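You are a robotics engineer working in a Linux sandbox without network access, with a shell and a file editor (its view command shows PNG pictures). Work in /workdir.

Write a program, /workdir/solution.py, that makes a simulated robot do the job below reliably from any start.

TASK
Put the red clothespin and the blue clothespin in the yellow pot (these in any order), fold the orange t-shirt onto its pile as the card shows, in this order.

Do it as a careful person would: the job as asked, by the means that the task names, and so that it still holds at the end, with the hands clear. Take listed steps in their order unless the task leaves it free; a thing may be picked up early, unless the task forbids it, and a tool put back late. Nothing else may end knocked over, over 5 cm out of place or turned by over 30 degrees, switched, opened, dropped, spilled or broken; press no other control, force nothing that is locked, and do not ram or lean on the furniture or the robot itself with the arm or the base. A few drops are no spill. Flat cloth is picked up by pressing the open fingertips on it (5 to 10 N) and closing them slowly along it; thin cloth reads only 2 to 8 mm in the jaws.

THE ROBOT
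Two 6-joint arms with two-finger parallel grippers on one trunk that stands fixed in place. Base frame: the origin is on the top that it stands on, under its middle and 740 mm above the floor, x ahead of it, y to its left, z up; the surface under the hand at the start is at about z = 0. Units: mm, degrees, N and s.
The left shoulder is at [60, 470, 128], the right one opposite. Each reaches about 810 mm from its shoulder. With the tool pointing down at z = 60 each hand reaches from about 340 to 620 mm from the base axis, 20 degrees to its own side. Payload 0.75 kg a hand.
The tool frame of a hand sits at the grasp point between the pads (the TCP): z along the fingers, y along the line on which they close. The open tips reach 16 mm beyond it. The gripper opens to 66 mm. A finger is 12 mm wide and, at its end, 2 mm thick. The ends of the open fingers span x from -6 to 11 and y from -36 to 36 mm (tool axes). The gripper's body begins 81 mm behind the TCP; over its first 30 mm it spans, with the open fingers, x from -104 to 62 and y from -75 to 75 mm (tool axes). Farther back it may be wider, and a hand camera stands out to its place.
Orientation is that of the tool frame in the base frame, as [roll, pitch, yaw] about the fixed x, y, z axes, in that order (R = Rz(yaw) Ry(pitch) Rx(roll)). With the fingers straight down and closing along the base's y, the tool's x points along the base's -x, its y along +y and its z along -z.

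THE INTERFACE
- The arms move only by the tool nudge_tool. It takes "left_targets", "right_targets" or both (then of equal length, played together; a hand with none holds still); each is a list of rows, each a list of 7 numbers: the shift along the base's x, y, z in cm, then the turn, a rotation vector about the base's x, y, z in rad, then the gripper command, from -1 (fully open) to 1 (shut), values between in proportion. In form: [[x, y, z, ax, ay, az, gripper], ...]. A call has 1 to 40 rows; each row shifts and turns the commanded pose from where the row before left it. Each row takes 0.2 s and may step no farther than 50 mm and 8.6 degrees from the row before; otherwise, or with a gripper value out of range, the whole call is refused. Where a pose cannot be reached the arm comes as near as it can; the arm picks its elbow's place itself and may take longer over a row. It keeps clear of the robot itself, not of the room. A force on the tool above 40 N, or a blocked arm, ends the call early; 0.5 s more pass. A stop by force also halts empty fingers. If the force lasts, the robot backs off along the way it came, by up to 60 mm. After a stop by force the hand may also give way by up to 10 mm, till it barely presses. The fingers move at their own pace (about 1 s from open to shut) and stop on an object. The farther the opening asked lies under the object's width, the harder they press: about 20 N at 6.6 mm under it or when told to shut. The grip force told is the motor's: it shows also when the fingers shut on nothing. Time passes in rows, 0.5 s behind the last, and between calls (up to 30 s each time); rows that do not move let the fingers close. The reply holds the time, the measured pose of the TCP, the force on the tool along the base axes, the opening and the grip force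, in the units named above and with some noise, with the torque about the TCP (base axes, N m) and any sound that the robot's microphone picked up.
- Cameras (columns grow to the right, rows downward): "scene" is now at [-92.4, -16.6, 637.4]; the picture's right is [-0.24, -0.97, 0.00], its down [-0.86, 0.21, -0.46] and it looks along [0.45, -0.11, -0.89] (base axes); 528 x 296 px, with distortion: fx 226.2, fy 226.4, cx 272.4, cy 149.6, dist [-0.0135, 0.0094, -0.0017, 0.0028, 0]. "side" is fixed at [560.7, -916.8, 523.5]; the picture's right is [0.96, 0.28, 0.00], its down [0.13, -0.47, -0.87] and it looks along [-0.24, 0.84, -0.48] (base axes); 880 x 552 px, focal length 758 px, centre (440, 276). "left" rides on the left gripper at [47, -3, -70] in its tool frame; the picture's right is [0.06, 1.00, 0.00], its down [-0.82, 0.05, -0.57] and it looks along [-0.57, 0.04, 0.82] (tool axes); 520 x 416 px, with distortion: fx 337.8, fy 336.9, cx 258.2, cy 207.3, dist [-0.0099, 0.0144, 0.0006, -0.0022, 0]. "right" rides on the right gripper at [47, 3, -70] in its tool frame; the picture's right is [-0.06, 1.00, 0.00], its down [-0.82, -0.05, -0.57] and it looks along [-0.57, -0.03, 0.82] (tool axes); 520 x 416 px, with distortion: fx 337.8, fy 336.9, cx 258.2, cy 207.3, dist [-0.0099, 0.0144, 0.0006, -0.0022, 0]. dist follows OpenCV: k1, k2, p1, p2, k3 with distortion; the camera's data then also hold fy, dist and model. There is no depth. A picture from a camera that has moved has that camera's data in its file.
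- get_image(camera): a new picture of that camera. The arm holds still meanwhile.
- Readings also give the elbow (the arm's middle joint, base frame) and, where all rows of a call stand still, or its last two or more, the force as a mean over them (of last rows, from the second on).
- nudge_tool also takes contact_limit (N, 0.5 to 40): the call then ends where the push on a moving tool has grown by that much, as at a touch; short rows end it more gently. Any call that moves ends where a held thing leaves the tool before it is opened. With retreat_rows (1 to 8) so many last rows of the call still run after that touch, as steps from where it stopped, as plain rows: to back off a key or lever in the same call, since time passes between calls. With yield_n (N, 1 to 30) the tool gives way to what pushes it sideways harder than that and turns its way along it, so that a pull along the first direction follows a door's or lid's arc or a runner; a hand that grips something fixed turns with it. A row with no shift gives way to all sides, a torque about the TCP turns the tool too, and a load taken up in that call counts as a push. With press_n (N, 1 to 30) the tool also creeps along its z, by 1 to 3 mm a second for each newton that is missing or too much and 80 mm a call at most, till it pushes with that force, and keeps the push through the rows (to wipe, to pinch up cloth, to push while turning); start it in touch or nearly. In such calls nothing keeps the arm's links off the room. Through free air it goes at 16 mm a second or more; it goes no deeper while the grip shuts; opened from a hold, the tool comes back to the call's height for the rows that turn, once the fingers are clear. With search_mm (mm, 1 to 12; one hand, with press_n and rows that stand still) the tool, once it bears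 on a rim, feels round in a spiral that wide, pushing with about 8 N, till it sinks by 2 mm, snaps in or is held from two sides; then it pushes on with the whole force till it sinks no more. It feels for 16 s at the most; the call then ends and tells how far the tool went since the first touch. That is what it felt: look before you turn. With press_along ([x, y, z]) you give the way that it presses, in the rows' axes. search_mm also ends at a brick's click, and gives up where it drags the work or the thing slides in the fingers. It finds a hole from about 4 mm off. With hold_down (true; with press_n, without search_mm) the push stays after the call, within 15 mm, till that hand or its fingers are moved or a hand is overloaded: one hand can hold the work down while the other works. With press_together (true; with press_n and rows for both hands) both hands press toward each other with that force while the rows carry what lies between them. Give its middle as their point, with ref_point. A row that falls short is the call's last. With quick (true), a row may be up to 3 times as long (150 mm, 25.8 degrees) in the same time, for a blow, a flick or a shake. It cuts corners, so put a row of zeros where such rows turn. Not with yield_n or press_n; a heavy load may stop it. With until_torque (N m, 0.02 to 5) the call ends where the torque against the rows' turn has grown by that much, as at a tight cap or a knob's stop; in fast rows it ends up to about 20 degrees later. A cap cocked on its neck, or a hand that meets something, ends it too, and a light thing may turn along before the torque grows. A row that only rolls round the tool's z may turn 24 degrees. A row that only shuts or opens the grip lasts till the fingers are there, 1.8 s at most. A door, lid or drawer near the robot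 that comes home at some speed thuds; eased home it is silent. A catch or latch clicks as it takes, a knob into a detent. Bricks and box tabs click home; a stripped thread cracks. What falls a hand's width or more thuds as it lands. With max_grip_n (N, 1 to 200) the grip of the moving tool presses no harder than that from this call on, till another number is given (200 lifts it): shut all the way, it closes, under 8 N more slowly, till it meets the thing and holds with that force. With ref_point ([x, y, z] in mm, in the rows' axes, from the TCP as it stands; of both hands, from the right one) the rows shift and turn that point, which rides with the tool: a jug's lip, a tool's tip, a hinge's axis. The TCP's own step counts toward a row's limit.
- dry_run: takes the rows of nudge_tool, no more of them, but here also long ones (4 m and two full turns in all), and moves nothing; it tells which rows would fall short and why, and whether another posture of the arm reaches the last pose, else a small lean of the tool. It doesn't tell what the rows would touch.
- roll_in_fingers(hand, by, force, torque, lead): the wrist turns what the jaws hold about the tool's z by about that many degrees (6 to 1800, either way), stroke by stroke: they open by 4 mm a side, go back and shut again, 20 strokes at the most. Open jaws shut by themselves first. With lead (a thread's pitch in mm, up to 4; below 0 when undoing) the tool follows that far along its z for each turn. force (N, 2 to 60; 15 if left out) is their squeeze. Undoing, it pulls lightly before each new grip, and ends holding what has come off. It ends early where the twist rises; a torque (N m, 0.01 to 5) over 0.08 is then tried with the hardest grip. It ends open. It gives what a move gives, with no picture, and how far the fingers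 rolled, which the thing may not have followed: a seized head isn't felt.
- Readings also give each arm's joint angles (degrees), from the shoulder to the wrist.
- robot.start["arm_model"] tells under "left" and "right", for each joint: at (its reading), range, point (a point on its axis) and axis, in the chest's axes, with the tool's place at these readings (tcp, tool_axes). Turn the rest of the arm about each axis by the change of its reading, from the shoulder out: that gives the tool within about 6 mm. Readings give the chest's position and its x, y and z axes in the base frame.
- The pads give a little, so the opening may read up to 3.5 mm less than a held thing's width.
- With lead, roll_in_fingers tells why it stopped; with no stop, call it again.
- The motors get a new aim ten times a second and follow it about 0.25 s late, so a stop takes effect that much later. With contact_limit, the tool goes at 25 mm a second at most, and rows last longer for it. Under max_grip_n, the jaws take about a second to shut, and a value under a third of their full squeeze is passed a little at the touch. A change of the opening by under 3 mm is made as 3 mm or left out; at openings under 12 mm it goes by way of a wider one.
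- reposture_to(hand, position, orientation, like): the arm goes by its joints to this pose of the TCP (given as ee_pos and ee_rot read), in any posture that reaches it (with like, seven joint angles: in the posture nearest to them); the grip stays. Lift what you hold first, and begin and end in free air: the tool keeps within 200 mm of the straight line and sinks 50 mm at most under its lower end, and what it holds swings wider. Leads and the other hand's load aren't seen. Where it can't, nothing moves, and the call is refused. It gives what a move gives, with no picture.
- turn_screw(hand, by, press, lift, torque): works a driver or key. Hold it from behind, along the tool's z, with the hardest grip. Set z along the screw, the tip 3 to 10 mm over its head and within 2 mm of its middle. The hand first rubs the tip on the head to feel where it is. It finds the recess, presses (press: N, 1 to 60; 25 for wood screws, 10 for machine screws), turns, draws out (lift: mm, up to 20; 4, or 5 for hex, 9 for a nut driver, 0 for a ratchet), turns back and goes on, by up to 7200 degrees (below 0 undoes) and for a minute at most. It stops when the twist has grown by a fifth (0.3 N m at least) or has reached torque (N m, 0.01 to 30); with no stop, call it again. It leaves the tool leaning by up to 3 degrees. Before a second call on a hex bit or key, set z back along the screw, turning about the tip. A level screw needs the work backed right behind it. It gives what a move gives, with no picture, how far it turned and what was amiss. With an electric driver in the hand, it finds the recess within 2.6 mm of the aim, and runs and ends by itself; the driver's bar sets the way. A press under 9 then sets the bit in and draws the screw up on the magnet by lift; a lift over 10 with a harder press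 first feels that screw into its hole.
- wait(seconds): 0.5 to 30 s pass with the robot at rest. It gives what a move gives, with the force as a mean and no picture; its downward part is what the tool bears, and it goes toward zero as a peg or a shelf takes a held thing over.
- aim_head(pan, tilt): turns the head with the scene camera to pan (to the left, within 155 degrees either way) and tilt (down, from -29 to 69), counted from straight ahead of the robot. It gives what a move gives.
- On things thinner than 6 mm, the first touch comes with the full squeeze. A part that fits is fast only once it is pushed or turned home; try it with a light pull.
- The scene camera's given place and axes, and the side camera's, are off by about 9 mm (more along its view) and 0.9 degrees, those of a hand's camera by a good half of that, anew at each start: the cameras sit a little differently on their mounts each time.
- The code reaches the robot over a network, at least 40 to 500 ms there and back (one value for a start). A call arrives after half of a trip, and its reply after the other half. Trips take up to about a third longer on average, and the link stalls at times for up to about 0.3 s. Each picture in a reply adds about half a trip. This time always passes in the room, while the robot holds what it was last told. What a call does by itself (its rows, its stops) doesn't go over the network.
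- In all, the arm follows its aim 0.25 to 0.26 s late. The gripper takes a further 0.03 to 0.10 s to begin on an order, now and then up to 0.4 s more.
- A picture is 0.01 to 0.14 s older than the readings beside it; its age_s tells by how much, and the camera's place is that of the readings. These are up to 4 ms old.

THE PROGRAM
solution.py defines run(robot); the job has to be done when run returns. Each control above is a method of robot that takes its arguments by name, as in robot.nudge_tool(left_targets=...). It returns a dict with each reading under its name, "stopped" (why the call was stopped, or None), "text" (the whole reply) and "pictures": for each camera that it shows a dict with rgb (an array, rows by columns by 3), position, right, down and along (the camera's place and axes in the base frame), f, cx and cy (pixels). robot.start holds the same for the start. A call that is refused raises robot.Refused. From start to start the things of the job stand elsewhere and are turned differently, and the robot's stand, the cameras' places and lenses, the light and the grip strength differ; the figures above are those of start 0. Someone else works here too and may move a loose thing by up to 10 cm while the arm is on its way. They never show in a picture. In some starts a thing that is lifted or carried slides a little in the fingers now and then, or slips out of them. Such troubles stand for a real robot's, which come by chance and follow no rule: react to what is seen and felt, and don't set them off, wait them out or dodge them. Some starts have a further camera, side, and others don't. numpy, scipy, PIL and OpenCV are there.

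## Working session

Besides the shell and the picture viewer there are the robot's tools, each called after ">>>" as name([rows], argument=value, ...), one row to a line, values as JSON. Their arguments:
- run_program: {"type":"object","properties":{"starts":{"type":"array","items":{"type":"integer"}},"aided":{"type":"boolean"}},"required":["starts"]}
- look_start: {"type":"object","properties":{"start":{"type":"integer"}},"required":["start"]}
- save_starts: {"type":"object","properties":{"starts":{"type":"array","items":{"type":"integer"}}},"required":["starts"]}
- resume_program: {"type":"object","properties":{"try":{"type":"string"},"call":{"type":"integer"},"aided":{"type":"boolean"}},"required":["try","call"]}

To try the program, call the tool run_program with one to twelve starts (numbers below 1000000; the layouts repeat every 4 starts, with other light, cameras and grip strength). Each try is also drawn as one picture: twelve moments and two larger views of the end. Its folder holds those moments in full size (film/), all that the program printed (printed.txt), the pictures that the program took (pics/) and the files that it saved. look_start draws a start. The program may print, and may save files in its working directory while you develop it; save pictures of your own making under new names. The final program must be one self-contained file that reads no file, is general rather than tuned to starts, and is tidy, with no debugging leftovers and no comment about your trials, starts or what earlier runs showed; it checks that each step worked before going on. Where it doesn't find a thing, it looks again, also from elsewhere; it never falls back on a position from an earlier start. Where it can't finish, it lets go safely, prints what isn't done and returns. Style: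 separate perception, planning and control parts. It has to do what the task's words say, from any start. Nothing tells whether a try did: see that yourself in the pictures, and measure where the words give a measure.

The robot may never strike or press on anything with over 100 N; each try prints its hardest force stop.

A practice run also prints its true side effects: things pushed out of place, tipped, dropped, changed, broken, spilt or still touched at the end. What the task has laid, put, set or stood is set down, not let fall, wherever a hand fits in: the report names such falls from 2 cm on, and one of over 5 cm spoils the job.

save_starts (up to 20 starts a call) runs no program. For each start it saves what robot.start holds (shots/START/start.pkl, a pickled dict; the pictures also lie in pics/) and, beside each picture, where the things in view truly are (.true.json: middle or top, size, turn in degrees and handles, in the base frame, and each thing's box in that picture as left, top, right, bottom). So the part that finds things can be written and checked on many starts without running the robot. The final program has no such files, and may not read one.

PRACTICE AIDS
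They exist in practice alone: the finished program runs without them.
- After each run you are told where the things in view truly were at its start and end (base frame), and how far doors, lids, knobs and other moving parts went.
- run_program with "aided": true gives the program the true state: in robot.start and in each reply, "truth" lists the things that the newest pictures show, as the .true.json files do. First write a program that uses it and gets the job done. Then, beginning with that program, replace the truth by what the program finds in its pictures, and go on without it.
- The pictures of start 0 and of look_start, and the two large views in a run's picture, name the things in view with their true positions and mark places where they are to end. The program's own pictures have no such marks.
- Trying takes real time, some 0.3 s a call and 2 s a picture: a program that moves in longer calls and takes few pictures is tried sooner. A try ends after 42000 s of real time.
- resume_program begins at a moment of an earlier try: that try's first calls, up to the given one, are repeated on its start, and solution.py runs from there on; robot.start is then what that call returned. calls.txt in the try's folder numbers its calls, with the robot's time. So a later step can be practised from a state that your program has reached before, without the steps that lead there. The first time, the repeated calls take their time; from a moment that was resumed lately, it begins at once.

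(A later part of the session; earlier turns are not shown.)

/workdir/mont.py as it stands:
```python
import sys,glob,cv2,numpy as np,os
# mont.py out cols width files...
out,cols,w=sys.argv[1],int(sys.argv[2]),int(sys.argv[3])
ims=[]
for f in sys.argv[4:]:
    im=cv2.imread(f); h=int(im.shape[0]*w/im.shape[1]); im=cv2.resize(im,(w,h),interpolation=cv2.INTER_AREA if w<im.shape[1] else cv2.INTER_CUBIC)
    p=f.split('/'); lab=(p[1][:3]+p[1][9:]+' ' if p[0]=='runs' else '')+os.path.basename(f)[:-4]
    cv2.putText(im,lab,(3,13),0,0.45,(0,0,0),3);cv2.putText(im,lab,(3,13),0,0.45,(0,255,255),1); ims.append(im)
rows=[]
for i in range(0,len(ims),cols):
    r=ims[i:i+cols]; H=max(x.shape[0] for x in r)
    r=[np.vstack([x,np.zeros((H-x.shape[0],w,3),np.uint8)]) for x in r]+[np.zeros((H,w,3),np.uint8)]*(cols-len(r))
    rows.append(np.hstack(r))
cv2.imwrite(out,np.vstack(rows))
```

>>> run_program(starts=[0,1,2,3,4,5,6,7,8,9,10,11], aided=true)

```text
start 0: the program ran to its end; ended at 63 s after 41 calls; force stops 0; side effects: child tee is still touched; picture: runs/006_start0/film.png
truly, at the start (base frame, mm): red clothespin middle [393.0, -392.0, 9.0], turned 75.0 degrees; yellow pot top [259.0, -334.0, 4.0], turned 101.0 degrees; blue clothespin middle [389.0, -339.0, 9.0], turned 91.0 degrees; orange t-shirt middle [283.0, -14.0, 33.0], its own corners (two of the hem, then the upper outer ends) [[362.0, -7.0, 1.0], [290.0, -19.0, 1.0], [232.0, 85.0, 1.0], [337.0, -90.0, 1.0]], the middle of its top edge [197.0, 9.0, 5.0], 20% lying open; pot middle [259.0, -334.0, 20.0], turned 101.0 degrees; folding card middle [-160.0, 5.0, 133.0], turned 91.0 degrees
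truly, at the end (base frame, mm): red clothespin middle [393.0, -392.0, 9.0], turned 75.0 degrees; yellow pot top [259.0, -334.0, 4.0], turned 101.0 degrees; blue clothespin middle [389.0, -339.0, 9.0], turned 91.0 degrees; orange t-shirt middle [154.0, 140.0, 18.0], its own corners (two of the hem, then the upper outer ends) [[97.0, 216.0, 27.0], [92.0, 311.0, 8.0], [367.0, 221.0, 5.0], [136.0, 106.0, 13.0]], the middle of its top edge [244.0, -10.0, 2.0], 49% lying open; folded blue t-shirt middle [288.0, 399.0, 10.0], turned 85.0 degrees; folded green t-shirt middle [298.0, 400.0, 31.0], turned 88.0 degrees; folding card middle [-160.0, 5.0, 133.0], turned 91.0 degrees

start 1: the program ran to its end; ended at 74 s after 48 calls; force stops 0; side effects: child tee is still touched; picture: runs/006_start1/film.png
truly, at the start (base frame, mm): red clothespin middle [408.0, -382.0, 9.0], turned 75.0 degrees; yellow pot top [251.0, -377.0, 4.0], turned 71.0 degrees; blue clothespin middle [385.0, -325.0, 9.0], turned 90.0 degrees; orange t-shirt middle [284.0, -12.0, 34.0], its own corners (two of the hem, then the upper outer ends) [[278.0, -53.0, 1.0], [258.0, -3.0, 2.0], [277.0, 103.0, 1.0], [343.0, -50.0, 1.0]], the middle of its top edge [276.0, 24.0, 44.0], 18% lying open; folded green t-shirt middle [318.0, 414.0, 31.0], turned 73.0 degrees; folded blue t-shirt middle [308.0, 412.0, 10.0], turned 70.0 degrees; pot middle [251.0, -377.0, 20.0], turned 71.0 degrees; softener parts tray middle [215.0, 440.0, -182.0], turned 90.0 degrees
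truly, at the end (base frame, mm): red clothespin middle [408.0, -382.0, 9.0], turned 75.0 degrees; blue clothespin middle [385.0, -325.0, 9.0], turned 90.0 degrees; orange t-shirt middle [197.0, -77.0, 11.0], its own corners (two of the hem, then the upper outer ends) [[97.0, -241.0, 49.0], [136.0, -206.0, 13.0], [62.0, 45.0, 10.0], [398.0, -179.0, 8.0]], the middle of its top edge [308.0, 66.0, 8.0], 56% lying open; pot middle [251.0, -377.0, 20.0], turned 71.0 degrees; trim tray middle [215.0, -120.0, -183.0], turned 90.0 degrees; folding card middle [-159.0, -24.0, 133.0], turned 90.0 degrees; detergent parts tray middle [215.0, 160.0, -183.0], turned 90.0 degrees; drawer tub middle [275.0, -180.0, -357.0], turned 90.0 degrees; green mailer left inner wall middle [205.0, 8.0, -373.0], turned to 0.0 degrees (shut 90.0, open 0.0); green mailer left wall top middle [205.0, 40.0, -373.0], turned to 0.0 degrees (shut 90.0, open 0.0)
truly, parts that move: green mailer left inner wall turns from 90 (shut) to 0 (open) degrees: 0 at the start, 0 to 0 on the way, 0 at the end; green mailer left front ear turns from 90 (shut) to 0 (open) degrees: -0 at the start, -0 to -0 on the way, -0 at the end; green mailer left wall top turns from 90 (shut) to 0 (open) degrees: 0 at the start, 0 to 0 on the way, 0 at the end; green mailer left outer wall turns from 90 (shut) to 0 (open) degrees: -0 at the start, -0 to -0 on the way, -0 at the end; green mailer right outer wall turns from 90 (shut) to 0 (open) degrees: -0 at the start, -0 to -0 on the way, -0 at the end; green mailer right wall top turns from 90 (shut) to 0 (open) degrees: 0 at the start, 0 to 0 on the way, 0 at the end

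start 2: the program ran to its end; ended at 92 s after 61 calls; force stops 0; side effects: none; picture: runs/006_start2/film.png
truly, at the start (base frame, mm): red clothespin middle [404.0, -373.0, 9.0], turned 99.0 degrees; yellow pot top [251.0, -357.0, 4.0], turned 81.0 degrees; blue clothespin middle [386.0, -312.0, 9.0], turned 82.0 degrees; orange t-shirt middle [287.0, 14.0, 33.0], its own corners (two of the hem, then the upper outer ends) [[208.0, 7.0, 1.0], [280.0, 19.0, 1.0], [338.0, -85.0, 1.0], [233.0, 90.0, 1.0]], the middle of its top edge [373.0, -9.0, 5.0], 20% lying open; pot middle [251.0, -357.0, 20.0], turned 81.0 degrees; filter tube middle [310.0, 72.0, -162.0], turned 90.0 degrees; blue handle middle [287.0, -80.0, -170.0], turned 90.0 degrees; blue index cap middle [315.0, -22.0, -180.0], turned 90.0 degrees; red handle middle [287.0, -160.0, -170.0], turned 90.0 degrees; trim tray middle [215.0, -120.0, -183.0], turned 90.0 degrees; blue tank lid middle [257.0, 152.0, -174.0], turned 90.0 degrees; red index cap middle [315.0, -218.0, -180.0], turned 90.0 degrees; detergent parts tray middle [215.0, 160.0, -183.0], turned 90.0 degrees; blue tank middle [250.0, 238.0, -156.0], turned 90.0 degrees; inlet cap middle [300.0, -375.0, -175.0], turned 90.0 degrees; inlet cap middle [300.0, -313.0, -175.0], turned 90.0 degrees
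truly, at the end (base frame, mm): red clothespin middle [404.0, -373.0, 9.0], turned 99.0 degrees; yellow pot top [251.0, -357.0, 4.0], turned 81.0 degrees; blue clothespin middle [386.0, -312.0, 9.0], turned 82.0 degrees; orange t-shirt middle [130.0, -34.0, 10.0], its own corners (two of the hem, then the upper outer ends) [[113.0, 180.0, 4.0], [243.0, 48.0, 3.0], [85.0, -136.0, 14.0], [232.0, 56.0, 7.0]], the middle of its top edge [202.0, -188.0, 2.0], 45% lying open; pot middle [251.0, -357.0, 20.0], turned 81.0 degrees; folded green t-shirt middle [369.0, 414.0, 31.0], turned 82.0 degrees; folded blue t-shirt middle [359.0, 417.0, 10.0], turned 79.0 degrees

start 3: the program ran to its end; ended at 84 s after 47 calls; force stops 0; side effects: none; picture: runs/006_start3/film.png
truly, at the start (base frame, mm): red clothespin middle [345.0, -358.0, 9.0], turned 103.0 degrees; yellow pot top [180.0, -294.0, 4.0], turned 83.0 degrees; blue clothespin middle [332.0, -272.0, 9.0], turned 76.0 degrees; orange t-shirt middle [236.0, 62.0, 34.0], its own corners (two of the hem, then the upper outer ends) [[242.0, 103.0, 1.0], [262.0, 53.0, 2.0], [243.0, -53.0, 1.0], [177.0, 99.0, 1.0]], the middle of its top edge [244.0, 26.0, 44.0], 18% lying open; pot middle [180.0, -294.0, 20.0], turned 83.0 degrees
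truly, at the end (base frame, mm): red clothespin middle [345.0, -358.0, 9.0], turned 103.0 degrees; yellow pot top [180.0, -294.0, 4.0], turned 83.0 degrees; blue clothespin middle [332.0, -272.0, 9.0], turned 76.0 degrees; orange t-shirt middle [203.0, -13.0, 8.0], its own corners (two of the hem, then the upper outer ends) [[287.0, -51.0, 2.0], [71.0, -216.0, 17.0], [412.0, -103.0, 3.0], [74.0, 141.0, 1.0]], the middle of its top edge [291.0, 127.0, 2.0], 59% lying open; folded green t-shirt middle [334.0, 453.0, 31.0], turned 93.0 degrees; pot middle [180.0, -294.0, 20.0], turned 83.0 degrees; folded blue t-shirt middle [324.0, 448.0, 10.0], turned 90.0 degrees
truly, parts that move: green mailer left front ear turns from 90 (shut) to 0 (open) degrees: -0 at the start, -0 to -0 on the way, -0 at the end; green mailer left inner wall turns from 90 (shut) to 0 (open) degrees: 0 at the start, 0 to 0 on the way, 0 at the end; green mailer left wall top turns from 90 (shut) to 0 (open) degrees: 0 at the start, 0 to 0 on the way, 0 at the end; green mailer left outer wall turns from 90 (shut) to 0 (open) degrees: -0 at the start, -0 to -0 on the way, -0 at the end; green mailer front wall turns from 90 (shut) to 0 (open) degrees: 0 at the start, 0 to 0 on the way, 0 at the end; green mailer right outer wall turns from 90 (shut) to 0 (open) degrees: -0 at the start, -0 to -0 on the way, -0 at the end

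start 4: the program ran to its end; ended at 81 s after 54 calls; force stops 0; side effects: none; picture: runs/006_start4/film.png
truly, at the start (base frame, mm): red clothespin middle [393.0, -392.0, 9.0], turned 75.0 degrees; yellow pot top [259.0, -334.0, 4.0], turned 101.0 degrees; blue clothespin middle [389.0, -338.0, 9.0], turned 91.0 degrees; orange t-shirt middle [283.0, -14.0, 33.0], its own corners (two of the hem, then the upper outer ends) [[362.0, -7.0, 1.0], [290.0, -19.0, 1.0], [232.0, 85.0, 1.0], [337.0, -90.0, 1.0]], the middle of its top edge [197.0, 9.0, 5.0], 20% lying open; folded green t-shirt middle [298.0, 400.0, 31.0], turned 88.0 degrees; folded blue t-shirt middle [288.0, 399.0, 10.0], turned 85.0 degrees; pot middle [259.0, -334.0, 20.0], turned 101.0 degrees
truly, at the end (base frame, mm): red clothespin middle [393.0, -392.0, 9.0], turned 75.0 degrees; yellow pot top [259.0, -334.0, 4.0], turned 101.0 degrees; blue clothespin middle [389.0, -338.0, 9.0], turned 91.0 degrees; orange t-shirt middle [126.0, 84.0, 12.0], its own corners (two of the hem, then the upper outer ends) [[100.0, 115.0, 45.0], [169.0, 192.0, 18.0], [93.0, -127.0, 16.0], [199.0, 132.0, 1.0]], the middle of its top edge [250.0, -15.0, 2.0], 46% lying open; folded green t-shirt middle [298.0, 400.0, 31.0], turned 88.0 degrees; pot middle [259.0, -334.0, 20.0], turned 101.0 degrees; folded blue t-shirt middle [288.0, 399.0, 10.0], turned 85.0 degrees

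start 5: the program ran to its end; ended at 90 s after 54 calls; force stops 0; side effects: none; picture: runs/006_start5/film.png
truly, at the start (base frame, mm): red clothespin middle [408.0, -382.0, 9.0], turned 75.0 degrees; yellow pot top [251.0, -377.0, 4.0], turned 71.0 degrees; blue clothespin middle [385.0, -325.0, 9.0], turned 90.0 degrees; orange t-shirt middle [284.0, -12.0, 34.0], its own corners (two of the hem, then the upper outer ends) [[278.0, -53.0, 1.0], [258.0, -3.0, 2.0], [277.0, 103.0, 1.0], [343.0, -50.0, 1.0]], the middle of its top edge [276.0, 24.0, 44.0], 18% lying open; pot middle [251.0, -377.0, 20.0], turned 71.0 degrees; folding card middle [-159.0, -24.0, 133.0], turned 90.0 degrees
truly, at the end (base frame, mm): red clothespin middle [408.0, -382.0, 9.0], turned 75.0 degrees; yellow pot top [251.0, -377.0, 4.0], turned 71.0 degrees; blue clothespin middle [385.0, -325.0, 9.0], turned 90.0 degrees; orange t-shirt middle [212.0, -49.0, 12.0], its own corners (two of the hem, then the upper outer ends) [[70.0, -240.0, 15.0], [328.0, -88.0, 8.0], [82.0, 148.0, 13.0], [366.0, -189.0, 4.0]], the middle of its top edge [307.0, 66.0, 2.0], 50% lying open; folded green t-shirt middle [318.0, 414.0, 31.0], turned 73.0 degrees; pot middle [251.0, -377.0, 20.0], turned 71.0 degrees; folded blue t-shirt middle [308.0, 412.0, 10.0], turned 70.0 degrees

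start 6: the program ran to its end; ended at 72 s after 48 calls; force stops 0; side effects: child tee is still touched; picture: runs/006_start6/film.png
truly, at the start (base frame, mm): red clothespin middle [405.0, -373.0, 9.0], turned 99.0 degrees; yellow pot top [251.0, -357.0, 4.0], turned 81.0 degrees; blue clothespin middle [386.0, -312.0, 9.0], turned 82.0 degrees; orange t-shirt middle [287.0, 14.0, 33.0], its own corners (two of the hem, then the upper outer ends) [[208.0, 7.0, 1.0], [280.0, 19.0, 1.0], [338.0, -85.0, 1.0], [233.0, 90.0, 1.0]], the middle of its top edge [373.0, -9.0, 5.0], 20% lying open; pot middle [251.0, -357.0, 20.0], turned 81.0 degrees
truly, at the end (base frame, mm): red clothespin middle [405.0, -373.0, 9.0], turned 99.0 degrees; blue clothespin middle [386.0, -312.0, 9.0], turned 82.0 degrees; orange t-shirt middle [156.0, 171.0, 13.0], its own corners (two of the hem, then the upper outer ends) [[275.0, 112.0, 11.0], [210.0, 302.0, 2.0], [354.0, 252.0, 7.0], [-34.0, 132.0, 6.0]], the middle of its top edge [201.0, 42.0, 2.0], 47% lying open; folded blue t-shirt middle [359.0, 417.0, 10.0], turned 79.0 degrees; folded green t-shirt middle [369.0, 414.0, 31.0], turned 82.0 degrees; folding card middle [-160.0, 28.0, 133.0], turned 91.0 degrees; green mailer front wall middle [288.0, 190.0, -373.0], turned to 0.0 degrees (shut 90.0, open 0.0); green mailer right front ear middle [287.0, 299.0, -373.0], turned to -0.0 degrees (shut 90.0, open 0.0); green mailer middle [205.0, 190.0, -373.0], turned 90.0 degrees; green mailer right outer wall middle [205.0, 308.0, -373.0], turned to -0.0 degrees (shut 90.0, open 0.0); green mailer left front ear middle [287.0, 81.0, -373.0], turned to -0.0 degrees (shut 90.0, open 0.0); green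 mailer right wall top middle [205.0, 340.0, -373.0], turned to 0.0 degrees (shut 90.0, open 0.0); green mailer right inner wall middle [205.0, 372.0, -373.0], turned to 0.0 degrees (shut 90.0, open 0.0); green mailer left outer wall middle [205.0, 72.0, -373.0], turned to -0.0 degrees (shut 90.0, open 0.0); green mailer left wall top middle [205.0, 40.0, -373.0], turned to 0.0 degrees (shut 90.0, open 0.0)
truly, parts that move: green mailer left front ear turns from 90 (shut) to 0 (open) degrees: -0 at the start, -0 to -0 on the way, -0 at the end; green mailer left wall top turns from 90 (shut) to 0 (open) degrees: 0 at the start, 0 to 0 on the way, 0 at the end; green mailer left inner wall turns from 90 (shut) to 0 (open) degrees: 0 at the start, 0 to 0 on the way, 0 at the end; green mailer left outer wall turns from 90 (shut) to 0 (open) degrees: -0 at the start, -0 to -0 on the way, -0 at the end; green mailer right outer wall turns from 90 (shut) to 0 (open) degrees: -0 at the start, -0 to -0 on the way, -0 at the end; green mailer right wall top turns from 90 (shut) to 0 (open) degrees: 0 at the start, 0 to 0 on the way, 0 at the end; green mailer front wall turns from 90 (shut) to 0 (open) degrees: 0 at the start, 0 to 0 on the way, 0 at the end; green mailer right front ear turns from 90 (shut) to 0 (open) degrees: -0 at the start, -0 to -0 on the way, -0 at the end

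start 7: the program ran to its end; ended at 85 s after 47 calls; force stops 0; side effects: none; picture: runs/006_start7/film.png
truly, at the start (base frame, mm): red clothespin middle [345.0, -358.0, 9.0], turned 103.0 degrees; yellow pot top [180.0, -294.0, 4.0], turned 83.0 degrees; blue clothespin middle [332.0, -272.0, 9.0], turned 76.0 degrees; orange t-shirt middle [236.0, 61.0, 34.0], its own corners (two of the hem, then the upper outer ends) [[242.0, 103.0, 1.0], [262.0, 53.0, 2.0], [243.0, -53.0, 1.0], [177.0, 99.0, 1.0]], the middle of its top edge [244.0, 26.0, 44.0], 18% lying open; pot middle [180.0, -294.0, 20.0], turned 83.0 degrees
truly, at the end (base frame, mm): red clothespin middle [345.0, -358.0, 9.0], turned 103.0 degrees; yellow pot top [180.0, -294.0, 4.0], turned 83.0 degrees; blue clothespin middle [326.0, -282.0, 9.0], turned 79.0 degrees; orange t-shirt middle [270.0, -187.0, 17.0], its own corners (two of the hem, then the upper outer ends) [[323.0, -150.0, 42.0], [59.0, -221.0, 14.0], [375.0, -229.0, 11.0], [238.0, -147.0, 6.0]], the middle of its top edge [306.0, -115.0, 2.0], 27% lying open; pot middle [180.0, -294.0, 20.0], turned 83.0 degrees; folded green t-shirt middle [334.0, 453.0, 31.0], turned 93.0 degrees; folded blue t-shirt middle [324.0, 448.0, 10.0], turned 90.0 degrees

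start 8: the program ran to its end; ended at 99 s after 52 calls; force stops 0; side effects: none; picture: runs/006_start8/film.png
truly, at the start (base frame, mm): red clothespin middle [393.0, -392.0, 9.0], turned 75.0 degrees; yellow pot top [259.0, -334.0, 4.0], turned 101.0 degrees; blue clothespin middle [389.0, -339.0, 9.0], turned 91.0 degrees; orange t-shirt middle [283.0, -14.0, 33.0], its own corners (two of the hem, then the upper outer ends) [[362.0, -7.0, 1.0], [290.0, -19.0, 1.0], [232.0, 85.0, 1.0], [337.0, -90.0, 1.0]], the middle of its top edge [197.0, 9.0, 5.0], 20% lying open; pot middle [259.0, -334.0, 20.0], turned 101.0 degrees; folded green t-shirt middle [298.0, 400.0, 31.0], turned 88.0 degrees; folded blue t-shirt middle [288.0, 399.0, 10.0], turned 85.0 degrees
truly, at the end (base frame, mm): red clothespin middle [393.0, -392.0, 9.0], turned 75.0 degrees; yellow pot top [259.0, -334.0, 4.0], turned 101.0 degrees; blue clothespin middle [389.0, -339.0, 9.0], turned 91.0 degrees; orange t-shirt middle [145.0, 106.0, 10.0], its own corners (two of the hem, then the upper outer ends) [[58.0, 74.0, 36.0], [139.0, 250.0, 2.0], [106.0, -61.0, 9.0], [368.0, 170.0, 1.0]], the middle of its top edge [222.0, -42.0, 2.0], 52% lying open; folded green t-shirt middle [298.0, 400.0, 31.0], turned 88.0 degrees; pot middle [259.0, -334.0, 20.0], turned 101.0 degrees; folded blue t-shirt middle [288.0, 399.0, 10.0], turned 85.0 degrees

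start 9: the program ran to its end; ended at 78 s after 47 calls; force stops 0; side effects: none; picture: runs/006_start9/film.png
truly, at the start (base frame, mm): red clothespin middle [408.0, -382.0, 9.0], turned 75.0 degrees; yellow pot top [251.0, -377.0, 4.0], turned 71.0 degrees; blue clothespin middle [385.0, -325.0, 9.0], turned 90.0 degrees; orange t-shirt middle [284.0, -12.0, 34.0], its own corners (two of the hem, then the upper outer ends) [[278.0, -53.0, 1.0], [258.0, -3.0, 2.0], [277.0, 103.0, 1.0], [343.0, -50.0, 1.0]], the middle of its top edge [276.0, 24.0, 44.0], 18% lying open; folded green t-shirt middle [318.0, 414.0, 31.0], turned 73.0 degrees; folded blue t-shirt middle [308.0, 412.0, 10.0], turned 70.0 degrees; pot middle [251.0, -377.0, 20.0], turned 71.0 degrees
truly, at the end (base frame, mm): red clothespin middle [408.0, -382.0, 9.0], turned 75.0 degrees; yellow pot top [251.0, -377.0, 4.0], turned 71.0 degrees; blue clothespin middle [385.0, -325.0, 9.0], turned 90.0 degrees; orange t-shirt middle [182.0, -13.0, 10.0], its own corners (two of the hem, then the upper outer ends) [[75.0, -241.0, 8.0], [288.0, -31.0, 6.0], [119.0, 136.0, 31.0], [360.0, -125.0, 4.0]], the middle of its top edge [275.0, 116.0, 2.0], 53% lying open; folded green t-shirt middle [318.0, 414.0, 31.0], turned 73.0 degrees; pot middle [251.0, -377.0, 20.0], turned 71.0 degrees; folded blue t-shirt middle [308.0, 412.0, 10.0], turned 70.0 degrees
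truly, parts that move: green mailer front wall turns from 90 (shut) to 0 (open) degrees: 0 at the start, 0 to 0 on the way, 0 at the end; green mailer right front ear turns from 90 (shut) to 0 (open) degrees: -0 at the start, -0 to -0 on the way, -0 at the end

start 10: the program ran to its end; ended at 91 s after 54 calls; force stops 0; side effects: none; picture: runs/006_start10/film.png
truly, at the start (base frame, mm): red clothespin middle [405.0, -373.0, 9.0], turned 99.0 degrees; yellow pot top [251.0, -357.0, 4.0], turned 81.0 degrees; blue clothespin middle [386.0, -312.0, 9.0], turned 82.0 degrees; orange t-shirt middle [287.0, 14.0, 33.0], its own corners (two of the hem, then the upper outer ends) [[208.0, 7.0, 1.0], [280.0, 19.0, 1.0], [338.0, -85.0, 1.0], [233.0, 90.0, 1.0]], the middle of its top edge [373.0, -9.0, 5.0], 20% lying open; folded green t-shirt middle [369.0, 414.0, 31.0], turned 82.0 degrees; folded blue t-shirt middle [359.0, 417.0, 10.0], turned 79.0 degrees; pot middle [251.0, -357.0, 20.0], turned 81.0 degrees
truly, at the end (base frame, mm): red clothespin middle [405.0, -373.0, 9.0], turned 99.0 degrees; yellow pot top [251.0, -357.0, 4.0], turned 81.0 degrees; blue clothespin middle [386.0, -312.0, 9.0], turned 82.0 degrees; orange t-shirt middle [119.0, 148.0, 19.0], its own corners (two of the hem, then the upper outer ends) [[70.0, 60.0, 2.0], [216.0, 198.0, 10.0], [43.0, 58.0, 15.0], [268.0, 78.0, 1.0]], the middle of its top edge [166.0, 74.0, 13.0], 28% lying open; pot middle [251.0, -357.0, 20.0], turned 81.0 degrees; folded green t-shirt middle [369.0, 414.0, 31.0], turned 82.0 degrees; folded blue t-shirt middle [359.0, 417.0, 10.0], turned 79.0 degrees
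truly, parts that move: green mailer left front ear turns from 90 (shut) to 0 (open) degrees: -0 at the start, -0 to -0 on the way, -0 at the end; green mailer left inner wall turns from 90 (shut) to 0 (open) degrees: 0 at the start, 0 to 0 on the way, 0 at the end; green mailer left outer wall turns from 90 (shut) to 0 (open) degrees: -0 at the start, -0 to -0 on the way, -0 at the end; green mailer right outer wall turns from 90 (shut) to 0 (open) degrees: -0 at the start, -0 to -0 on the way, -0 at the end; green mailer right front ear turns from 90 (shut) to 0 (open) degrees: -0 at the start, -0 to -0 on the way, -0 at the end; green mailer front wall turns from 90 (shut) to 0 (open) degrees: 0 at the start, 0 to 0 on the way, 0 at the end; green mailer right inner wall turns from 90 (shut) to 0 (open) degrees: 0 at the start, 0 to 0 on the way, 0 at the end

start 11: the program ran to its end; ended at 80 s after 47 calls; force stops 0; side effects: none; picture: runs/006_start11/film.png
truly, at the start (base frame, mm): red clothespin middle [345.0, -358.0, 9.0], turned 103.0 degrees; yellow pot top [180.0, -294.0, 4.0], turned 83.0 degrees; blue clothespin middle [332.0, -272.0, 9.0], turned 76.0 degrees; orange t-shirt middle [236.0, 62.0, 34.0], its own corners (two of the hem, then the upper outer ends) [[242.0, 103.0, 1.0], [262.0, 53.0, 2.0], [243.0, -53.0, 1.0], [177.0, 99.0, 1.0]], the middle of its top edge [244.0, 26.0, 44.0], 18% lying open; folded green t-shirt middle [334.0, 453.0, 31.0], turned 93.0 degrees; folded blue t-shirt middle [324.0, 448.0, 10.0], turned 90.0 degrees; pot middle [180.0, -294.0, 20.0], turned 83.0 degrees
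truly, at the end (base frame, mm): red clothespin middle [345.0, -358.0, 9.0], turned 103.0 degrees; yellow pot top [180.0, -294.0, 4.0], turned 83.0 degrees; blue clothespin middle [331.0, -274.0, 9.0], turned 80.0 degrees; orange t-shirt middle [168.0, 15.0, 12.0], its own corners (two of the hem, then the upper outer ends) [[72.0, -216.0, 12.0], [104.0, 14.0, 15.0], [161.0, 127.0, 19.0], [353.0, -51.0, 6.0]], the middle of its top edge [223.0, 169.0, 2.0], 47% lying open; folded green t-shirt middle [334.0, 453.0, 31.0], turned 93.0 degrees; pot middle [180.0, -294.0, 20.0], turned 83.0 degrees; folded blue t-shirt middle [324.0, 448.0, 10.0], turned 90.0 degrees
```

```bash
cd /workdir; for s in 2 3 6; do echo == $s; cut -c1-150 runs/006_start$s/log.txt | grep -v truth; done; for s in 0 1 4 5 7 8 9 10 11; do tail -n 4 runs/006_start$s/log.txt | grep -v truth | cut -c1-130 | tail -n 2; done; ls runs/006_start3/pics
```

```text
== 2
variant 1 0
grip #3 t=10.1 real=286 | l [286  26  59] e[-1  2  5] F[-3  4  1] g6.2 | r [ 260 -299  330] e[0 1 0] F[0 1 2] g66.0
lift #4 t=13.3 real=414 | l [317  17 560] e[ 7 -3  0] F[ -8   8 -10] g4.7 | r [ 260 -299  329] e[ 0  1 -1] F[-1  2  1] g66.0
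pre #7 t=14.8 real=483 | l [317  17 560] e[ 7 -3  0] F[ -7   7 -11] g4.7 | r [ 294 -169  354] e[ 2  1 -1] F[ 0 -1  3] g66.0
air #10 t=18.5 real=636 | l [317  16 561] e[ 7 -4  1] F[ -7   6 -10] g4.7 | r [292 -11 350] e[ 3  0 -6] F[-4 -4  0] g0.0
pre #14 t=20.8 real=742 | l [317  16 561] e[ 7 -4  1] F[-6  6 -8] g4.7 | r [ 290 -167  364] e[ 3  3 -5] F[5 3 0] g66.0
air #17 t=23.9 real=888 | l [317  16 561] e[ 7 -4  1] F[-4  6 -7] g4.7 | r [290 -11 366] e[ 2  0 -7] F[-6 -5  0] g2.2
hang #18 t=28.5 real=1054 | l [282 199 334] e[ 2 -1  4] F[ 6 -2  2] g66.0 | r [303 -54 583] e[ 3  6 -7] F[ -6  -5 -10] g2.2
pre #21 t=30.0 real=1089 | l [384 168 270] e[-5 -2  4] F[-6  2  0] g66.0 | r [303 -54 583] e[ 3  6 -7] F[-6 -4 -8] g2.2
air #24 t=33.2 real=1166 | l [372 -42 252] e[ 0  1 -2] F[-5  5  1] g0.0 | r [304 -54 583] e[ 4  6 -7] F[-6 -4 -8] g2.2
pre #28 t=35.7 real=1229 | l [398 167 276] e[ 4 -3 -5] F[ 2 -1 -4] g66.0 | r [304 -54 583] e[ 4  6 -7] F[-6 -4 -6] g2.2
air #31 t=42.9 real=1422 | l [360 -55 273] e[-2  0 -1] F[-5  5 -1] g2.5 | r [304 -54 584] e[ 4  6 -6] F[-2 -2 -5] g2.2
W 440.0 hem hand left 0
spread #32 t=45.7 real=1490 | l [433 206 345] e[ -7 -14   5] F[-10   1 -10] g2.5 | r [ 434 -205  336] e[-6 15 -4] F[-11  -2 -10] g2.2
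laid #36 t=50.8 real=1637 | l [100 213  48] e[ 0 -7 14] F[  2 -11   1] g2.5 | r [ 102 -210   41] e[ 2 10  7] F[ 0 10  2] g2.2
free #38 t=54.8 real=1728 | l [ 99 221  44] e[-1  1 10] F[ 0 -1  1] g2.5 | r [ 200 -398  298] e[ 0  2 -2] F[-3  0 -4] g66.0
over (10, 50, 0) #41 t=58.3 real=1803 | l [ 99 222  44] e[-1  2 10] F[ 1 -2  2] g2.5 | r [249  30  34] e[ 4 -1  0] F[1 0 2] g49.9
pressed #42 t=59.9 real=1845 | l [ 99 222  44] e[-1  2 10] F[ 2 -1  1] g2.5 | r [249  31  22] e[0 0 0] F[ 0 -1  7] g49.9
pinched #44 t=62.3 real=1926 | l [ 98 222  44] e[-2  2 10] F[ 0 -1  1] g2.5 | r [248  34  21] e[0 0 0] F[ 2  7 11] g8.4
raised #46 t=65.8 real=2058 | l [227 246 205] e[-3  1  5] F[-4  3 -3] g2.5 | r [345 -42 188] e[ -5  -2 -12] F[ -8 -11  -5] g7.4
spread #47 t=68.8 real=2139 | l [473 206 396] e[ 3 -9 -4] F[ 8 -7  5] g2.5 | r [ 467 -122  386] e[ -3   3 -14] F[-10  -6  -9] g7.4
laid #51 t=74.6 real=2290 | l [ 76 213  48] e[ 1 -2 14] F[ 1 -3  4] g2.5 | r [  76 -125   32] e[ 2  0 -2] F[0 2 4] g7.4
free #53 t=83.9 real=2443 | l [198 401 308] e[-2  1  8] F[-3  1 -6] g66.0 | r [ 199 -400  293] e[-1  0 -7] F[ 0  0 -4] g66.0
   fit [115. 193. 119. 235.  38.] 1.0 -80
== 3
variant 1 1
grip #3 t=11.0 real=273 | l [237  74  61] e[1 2 8] F[-1  2  2] g5.1 | r [ 260 -301  330] e[ 0 -1  0] F[0 1 2] g65.9
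lift #4 t=14.4 real=388 | l [316  16 558] e[ 6 -4 -2] F[ -7   8 -11] g5.1 | r [ 260 -301  330] e[ 0 -1  0] F[-1  2  1] g65.9
pre #7 t=16.8 real=449 | l [316  16 560] e[ 6 -4  0] F[ -7   7 -10] g5.1 | r [ 278 -170  230] e[2 0 3] F[0 0 3] g65.9
air #10 t=20.6 real=558 | l [316  16 560] e[ 6 -4  0] F[-6  6 -8] g5.1 | r [289  16 213] e[ 0 -5 -9] F[-1 -2  1] g1.9
hang #11 t=25.2 real=696 | l [282 197 336] e[ 2 -3  6] F[ 4 -2  1] g65.9 | r [304 -52 582] e[ 4  8 -8] F[ -8  -6 -11] g1.9
pre #14 t=27.4 real=748 | l [298 169 284] e[ 2 -1  8] F[2 0 4] g65.9 | r [304 -52 582] e[ 4  8 -8] F[-6 -4 -8] g1.9
air #17 t=32.4 real=886 | l [301 -54 266] e[5 0 0] F[-2  5  0] g3.5 | r [305 -53 582] e[ 5  7 -8] F[-6 -4 -6] g1.9
W 440.0 hem hand right 1
spread #18 t=35.4 real=1002 | l [434 207 343] e[ -6 -13   3] F[-11   0  -9] g3.5 | r [ 431 -208  336] e[-9 12 -4] F[-12  -2  -9] g1.9
laid #22 t=41.3 real=1230 | l [102 214  48] e[ 2 -6 14] F[ 2 -9  3] g3.5 | r [ 102 -215   41] e[2 5 7] F[ 1 10  2] g1.9
free #24 t=45.8 real=1426 | l [197 403 306] e[-3  3  6] F[-3  0 -5] g65.6 | r [ 100 -223   37] e[ 0 -3  3] F[0 1 2] g1.9
over (10, 50, 0) #27 t=50.0 real=1556 | l [ 40 226  46] e[ 3  2 12] F[-1 -2  2] g49.6 | r [ 100 -224   36] e[ 0 -4  2] F[1 0 2] g1.9
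pressed #28 t=51.8 real=1624 | l [ 39 226  31] e[0 0 0] F[ 0 -3  3] g49.6 | r [ 100 -224   36] e[ 0 -4  2] F[-1  1  2] g1.9
pinched #30 t=55.5 real=1743 | l [ 39 223  20] e[0 0 0] F[ 0  0 11] g4.8 | r [ 100 -224   36] e[ 0 -4  2] F[1 0 1] g1.9
raised #32 t=60.1 real=1904 | l [347  42 186] e[ -3   2 -14] F[-8 11 -5] g4.2 | r [ 225 -249  195] e[-5 -4 -5] F[-4 -4 -4] g1.9
spread #33 t=62.9 real=1993 | l [469 126 385] e[ -1   1 -15] F[-7  5 -6] g3.8 | r [ 471 -212  392] e[ 1  3 -8] F[-11  -6 -11] g1.6
laid #37 t=69.5 real=2161 | l [ 77 126  30] e[ 2  1 -4] F[ 1 -1  3] g3.8 | r [  76 -218   38] e[ 1 -3  4] F[1 1 3] g1.6
free #39 t=74.4 real=2252 | l [196 401 292] e[-4  1 -8] F[-2  1 -5] g65.9 | r [ 196 -400  296] e[-4  0 -4] F[-3  1 -6] g65.6
   fit [230.  61. 134.  35.  60.] 1.0 70
== 6
variant 2 0
grip #3 t=9.9 real=258 | l [285  26  60] e[-2  2  6] F[-3  4  1] g6.7 | r [ 259 -302  331] e[-1 -2  1] F[-1  1  1] g65.9
lift #4 t=13.1 real=393 | l [319  17 560] e[ 9 -3  0] F[ -8   7 -11] g4.1 | r [ 259 -302  331] e[-1 -2  1] F[-1  0  1] g65.9
pre #7 t=14.5 real=448 | l [319  16 561] e[ 9 -4  1] F[ -7   7 -11] g4.1 | r [ 276 -173  351] e[-2 -3 -1] F[1 0 3] g65.9
air #10 t=18.1 real=604 | l [319  16 562] e[ 9 -4  2] F[ -7   7 -10] g4.1 | r [286   6 342] e[  1  -2 -10] F[-3 -5  0] g0.0
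pre #14 t=20.5 real=705 | l [318  16 562] e[ 8 -4  2] F[-6  7 -9] g4.1 | r [ 278 -167  362] e[ 2  3 -4] F[6 4 2] g65.9
air #17 t=27.5 real=1021 | l [318  16 562] e[ 8 -4  2] F[-5  4 -7] g4.1 | r [282   1 358] e[  2   0 -10] F[-4 -4  1] g2.6
hang #18 t=32.6 real=1201 | l [282 200 337] e[2 0 7] F[ 5 -3  2] g65.9 | r [302 -55 583] e[ 2  5 -7] F[-7 -4 -9] g2.6
pre #21 t=34.1 real=1246 | l [363 171 287] e[-3  1  4] F[-7  2 -2] g65.9 | r [302 -55 583] e[ 2  5 -7] F[-6 -5 -9] g2.6
air #24 t=37.5 real=1354 | l [363 -74 271] e[ 1  1 -1] F[-6  8  0] g2.6 | r [302 -55 583] e[ 2  5 -7] F[-5 -4 -6] g2.6
W 440.0 hem hand left 0
spread #25 t=40.3 real=1464 | l [435 208 344] e[ -5 -12   4] F[-11   3 -11] g2.6 | r [ 432 -208  334] e[-8 12 -6] F[-11  -2  -9] g2.6
laid #29 t=45.3 real=1627 | l [100 214  48] e[ 0 -6 14] F[  1 -11   1] g2.6 | r [ 100 -215   39] e[0 5 5] F[1 9 3] g2.6
free #31 t=49.4 real=1751 | l [ 99 221  45] e[-1  1 11] F[ 2 -1  1] g2.6 | r [ 198 -401  298] e[-2 -1 -2] F[-4 -1 -4] g65.5
over (13, 40, 90) #34 t=53.6 real=1876 | l [ 99 222  45] e[-1  2 11] F[2 0 1] g2.6 | r [323 209  32] e[ 1 -6 -2] F[ -5 -15   5] g39.2
pressed #35 t=55.1 real=1923 | l [ 99 222  45] e[-1  2 11] F[ 1 -1  1] g2.6 | r [326 216  31] e[0 0 0] F[ -5 -14   7] g39.2
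pinched #37 t=57.9 real=2008 | l [ 99 222  44] e[-1  2 10] F[ 0 -1  0] g2.6 | r [328 222  39] e[0 0 0] F[-14 -37   9] g0.0
over (26, 36, 0) #39 t=61.2 real=2100 | l [ 99 222  44] e[-1  2 10] F[-1  0  1] g2.6 | r [312 212  44] e[ 2  0 10] F[2 3 2] g35.9
  !! #40 None [('right', 'row 4 (row 4: joint 2 at its end (1 is at the shoulder); short by 0.0 mm and 0.0 degrees)')]
pressed #40 t=62.8 real=2137 | l [ 99 222  44] e[-1  2 10] F[-1 -1  1] g2.6 | r [315 221  82] e[0 0 0] F[ -8 -23  15] g35.9
pinched #42 t=65.1 real=2187 | l [ 99 222  44] e[-1  2 10] F[-1 -2  2] g2.6 | r [313 218  61] e[0 0 0] F[-11 -30   8] g0.0
over (10, 50, 0) #44 t=66.8 real=2226 | l [ 99 222  44] e[-1  2 10] F[-1  0  1] g2.6 | r [325 221  34] e[0 5 0] F[ -5 -12  12] g49.6
pressed #45 t=68.4 real=2269 | l [ 99 222  44] e[-1  2 10] F[ 0 -1  1] g2.6 | r [325 221  34] e[0 0 0] F[ -4 -12  11] g49.6
pinched #47 t=72.1 real=2343 | l [ 99 222  44] e[-1  2 10] F[0 0 0] g2.6 | r [321 227  22] e[0 0 0] F[ -5 -13   9] g0.0
pressed #38 t=60.0 real=2074 | l [100 224  44] e[ 0  4 10] F[1 1 1] g4.3 | r [322 168  24] e[0 0 0] F[ -5 -16   8] g35.6
pinched #40 t=63.1 real=2159 | l [100 224  44] e[ 0  4 10] F[0 0 0] g4.3 | r [318 175  19] e[0 0 0] F[ -7 -16   8] g0.0
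pressed #45 t=70.7 real=2287 | l [ 347 -123   26] e[0 0 0] F[-5 10  9] g36.1 | r [ 101 -222   35] e[ 1 -2  1] F[0 0 1] g4.2
pinched #47 t=73.4 real=2334 | l [ 344 -127   20] e[0 0 0] F[-8 14  8] g0.0 | r [ 101 -222   35] e[ 1 -2  1] F[ 1 -1  1] g4.2
free #46 t=73.3 real=2393 | l [200 399 300] e[ 0 -1  0] F[-3  1 -5] g66.1 | r [ 202 -402  290] e[  2  -2 -10] F[-2 -1 -5] g65.5
   fit [195. 141.  58. 211. 106.] 1.0 -47
free #46 t=80.4 real=2186 | l [197 399 293] e[-3 -1 -7] F[-3  0 -5] g65.6 | r [ 202 -401  300] e[ 2 -1  0] F[-2  0 -6] g66.0
   fit [ 69. 246.  12. 184.  74.] -1.0 65
free #39 t=75.4 real=2327 | l [199 397 297] e[-1 -3 -3] F[-1  1 -4] g65.9 | r [ 199 -398  296] e[-1  2 -4] F[-3 -1 -5] g65.9
   fit [300.  69. 140. 224. 146.] 1.0 54
free #44 t=90.4 real=2605 | l [204 404 300] e[4 4 0] F[-3  0 -4] g66.0 | r [ 199 -404  285] e[ -1  -4 -15] F[-3  0 -5] g65.8
   fit [154.  90. 104.  58. 116.] 1.0 -46
free #39 t=69.2 real=2056 | l [201 402 291] e[ 1  2 -9] F[-2  0 -5] g65.9 | r [ 198 -401  301] e[-2 -1  1] F[-3 -1 -4] g65.9
   fit [ 79. 259.  74. 173.  66.] -1.0 70
free #46 t=82.8 real=2498 | l [199 402 300] e[-1  2  0] F[-4  0 -6] g65.6 | r [ 198 -396  304] e[-2  4  4] F[-1  1 -5] g65.6
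   fit [238. 154. 163. 141. 197.] 1.0 -72
free #39 t=70.9 real=2191 | l [199 399 289] e[ -1  -1 -11] F[ 0  0 -5] g65.9 | r [ 197 -401  301] e[-3 -1  1] F[-2 -1 -5] g65.9
   fit [154. 286. 155. 100.  73.] -1.0 61
000_left.json
000_left.png
000_right.json
000_right.png
000_scene.json
000_scene.png
000_side.json
000_side.png
002_scene.json
002_scene.png
006_scene.json
006_scene.png
007_scene.json
007_scene.png
009_right.json
009_right.png
010_scene.json
010_scene.png
014_scene.json
014_scene.png
015_scene.json
015_scene.png
017_left.json
017_left.png
018_scene.json
018_scene.png
023_scene.json
023_scene.png
024_side.json
024_side.png
029_scene.json
029_scene.png
030_side.json
030_side.png
034_left.json
034_left.png
036_left.json
036_left.png
041_scene.json
041_scene.png
042_side.json
042_side.png
047_scene.json
047_scene.png
048_side.json
048_side.png
050_left.json
050_left.png
054_right.json
054_right.png
```

```bash
cd /workdir && F=""; for s in 0 1 2 3 5 8 9 11; do d=runs/006_start$s/pics; F="$F $(ls $d/*_side.png | sed -n '2,5p')"; n=$(ls $d/*_side.png | sed -n '2,5p' | wc -l); for i in $(seq $n 3); do F="$F $d/000_side.png"; done; done; python3 mont.py tmp/a.png 4 480 $F
```

```text
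(no output)
```

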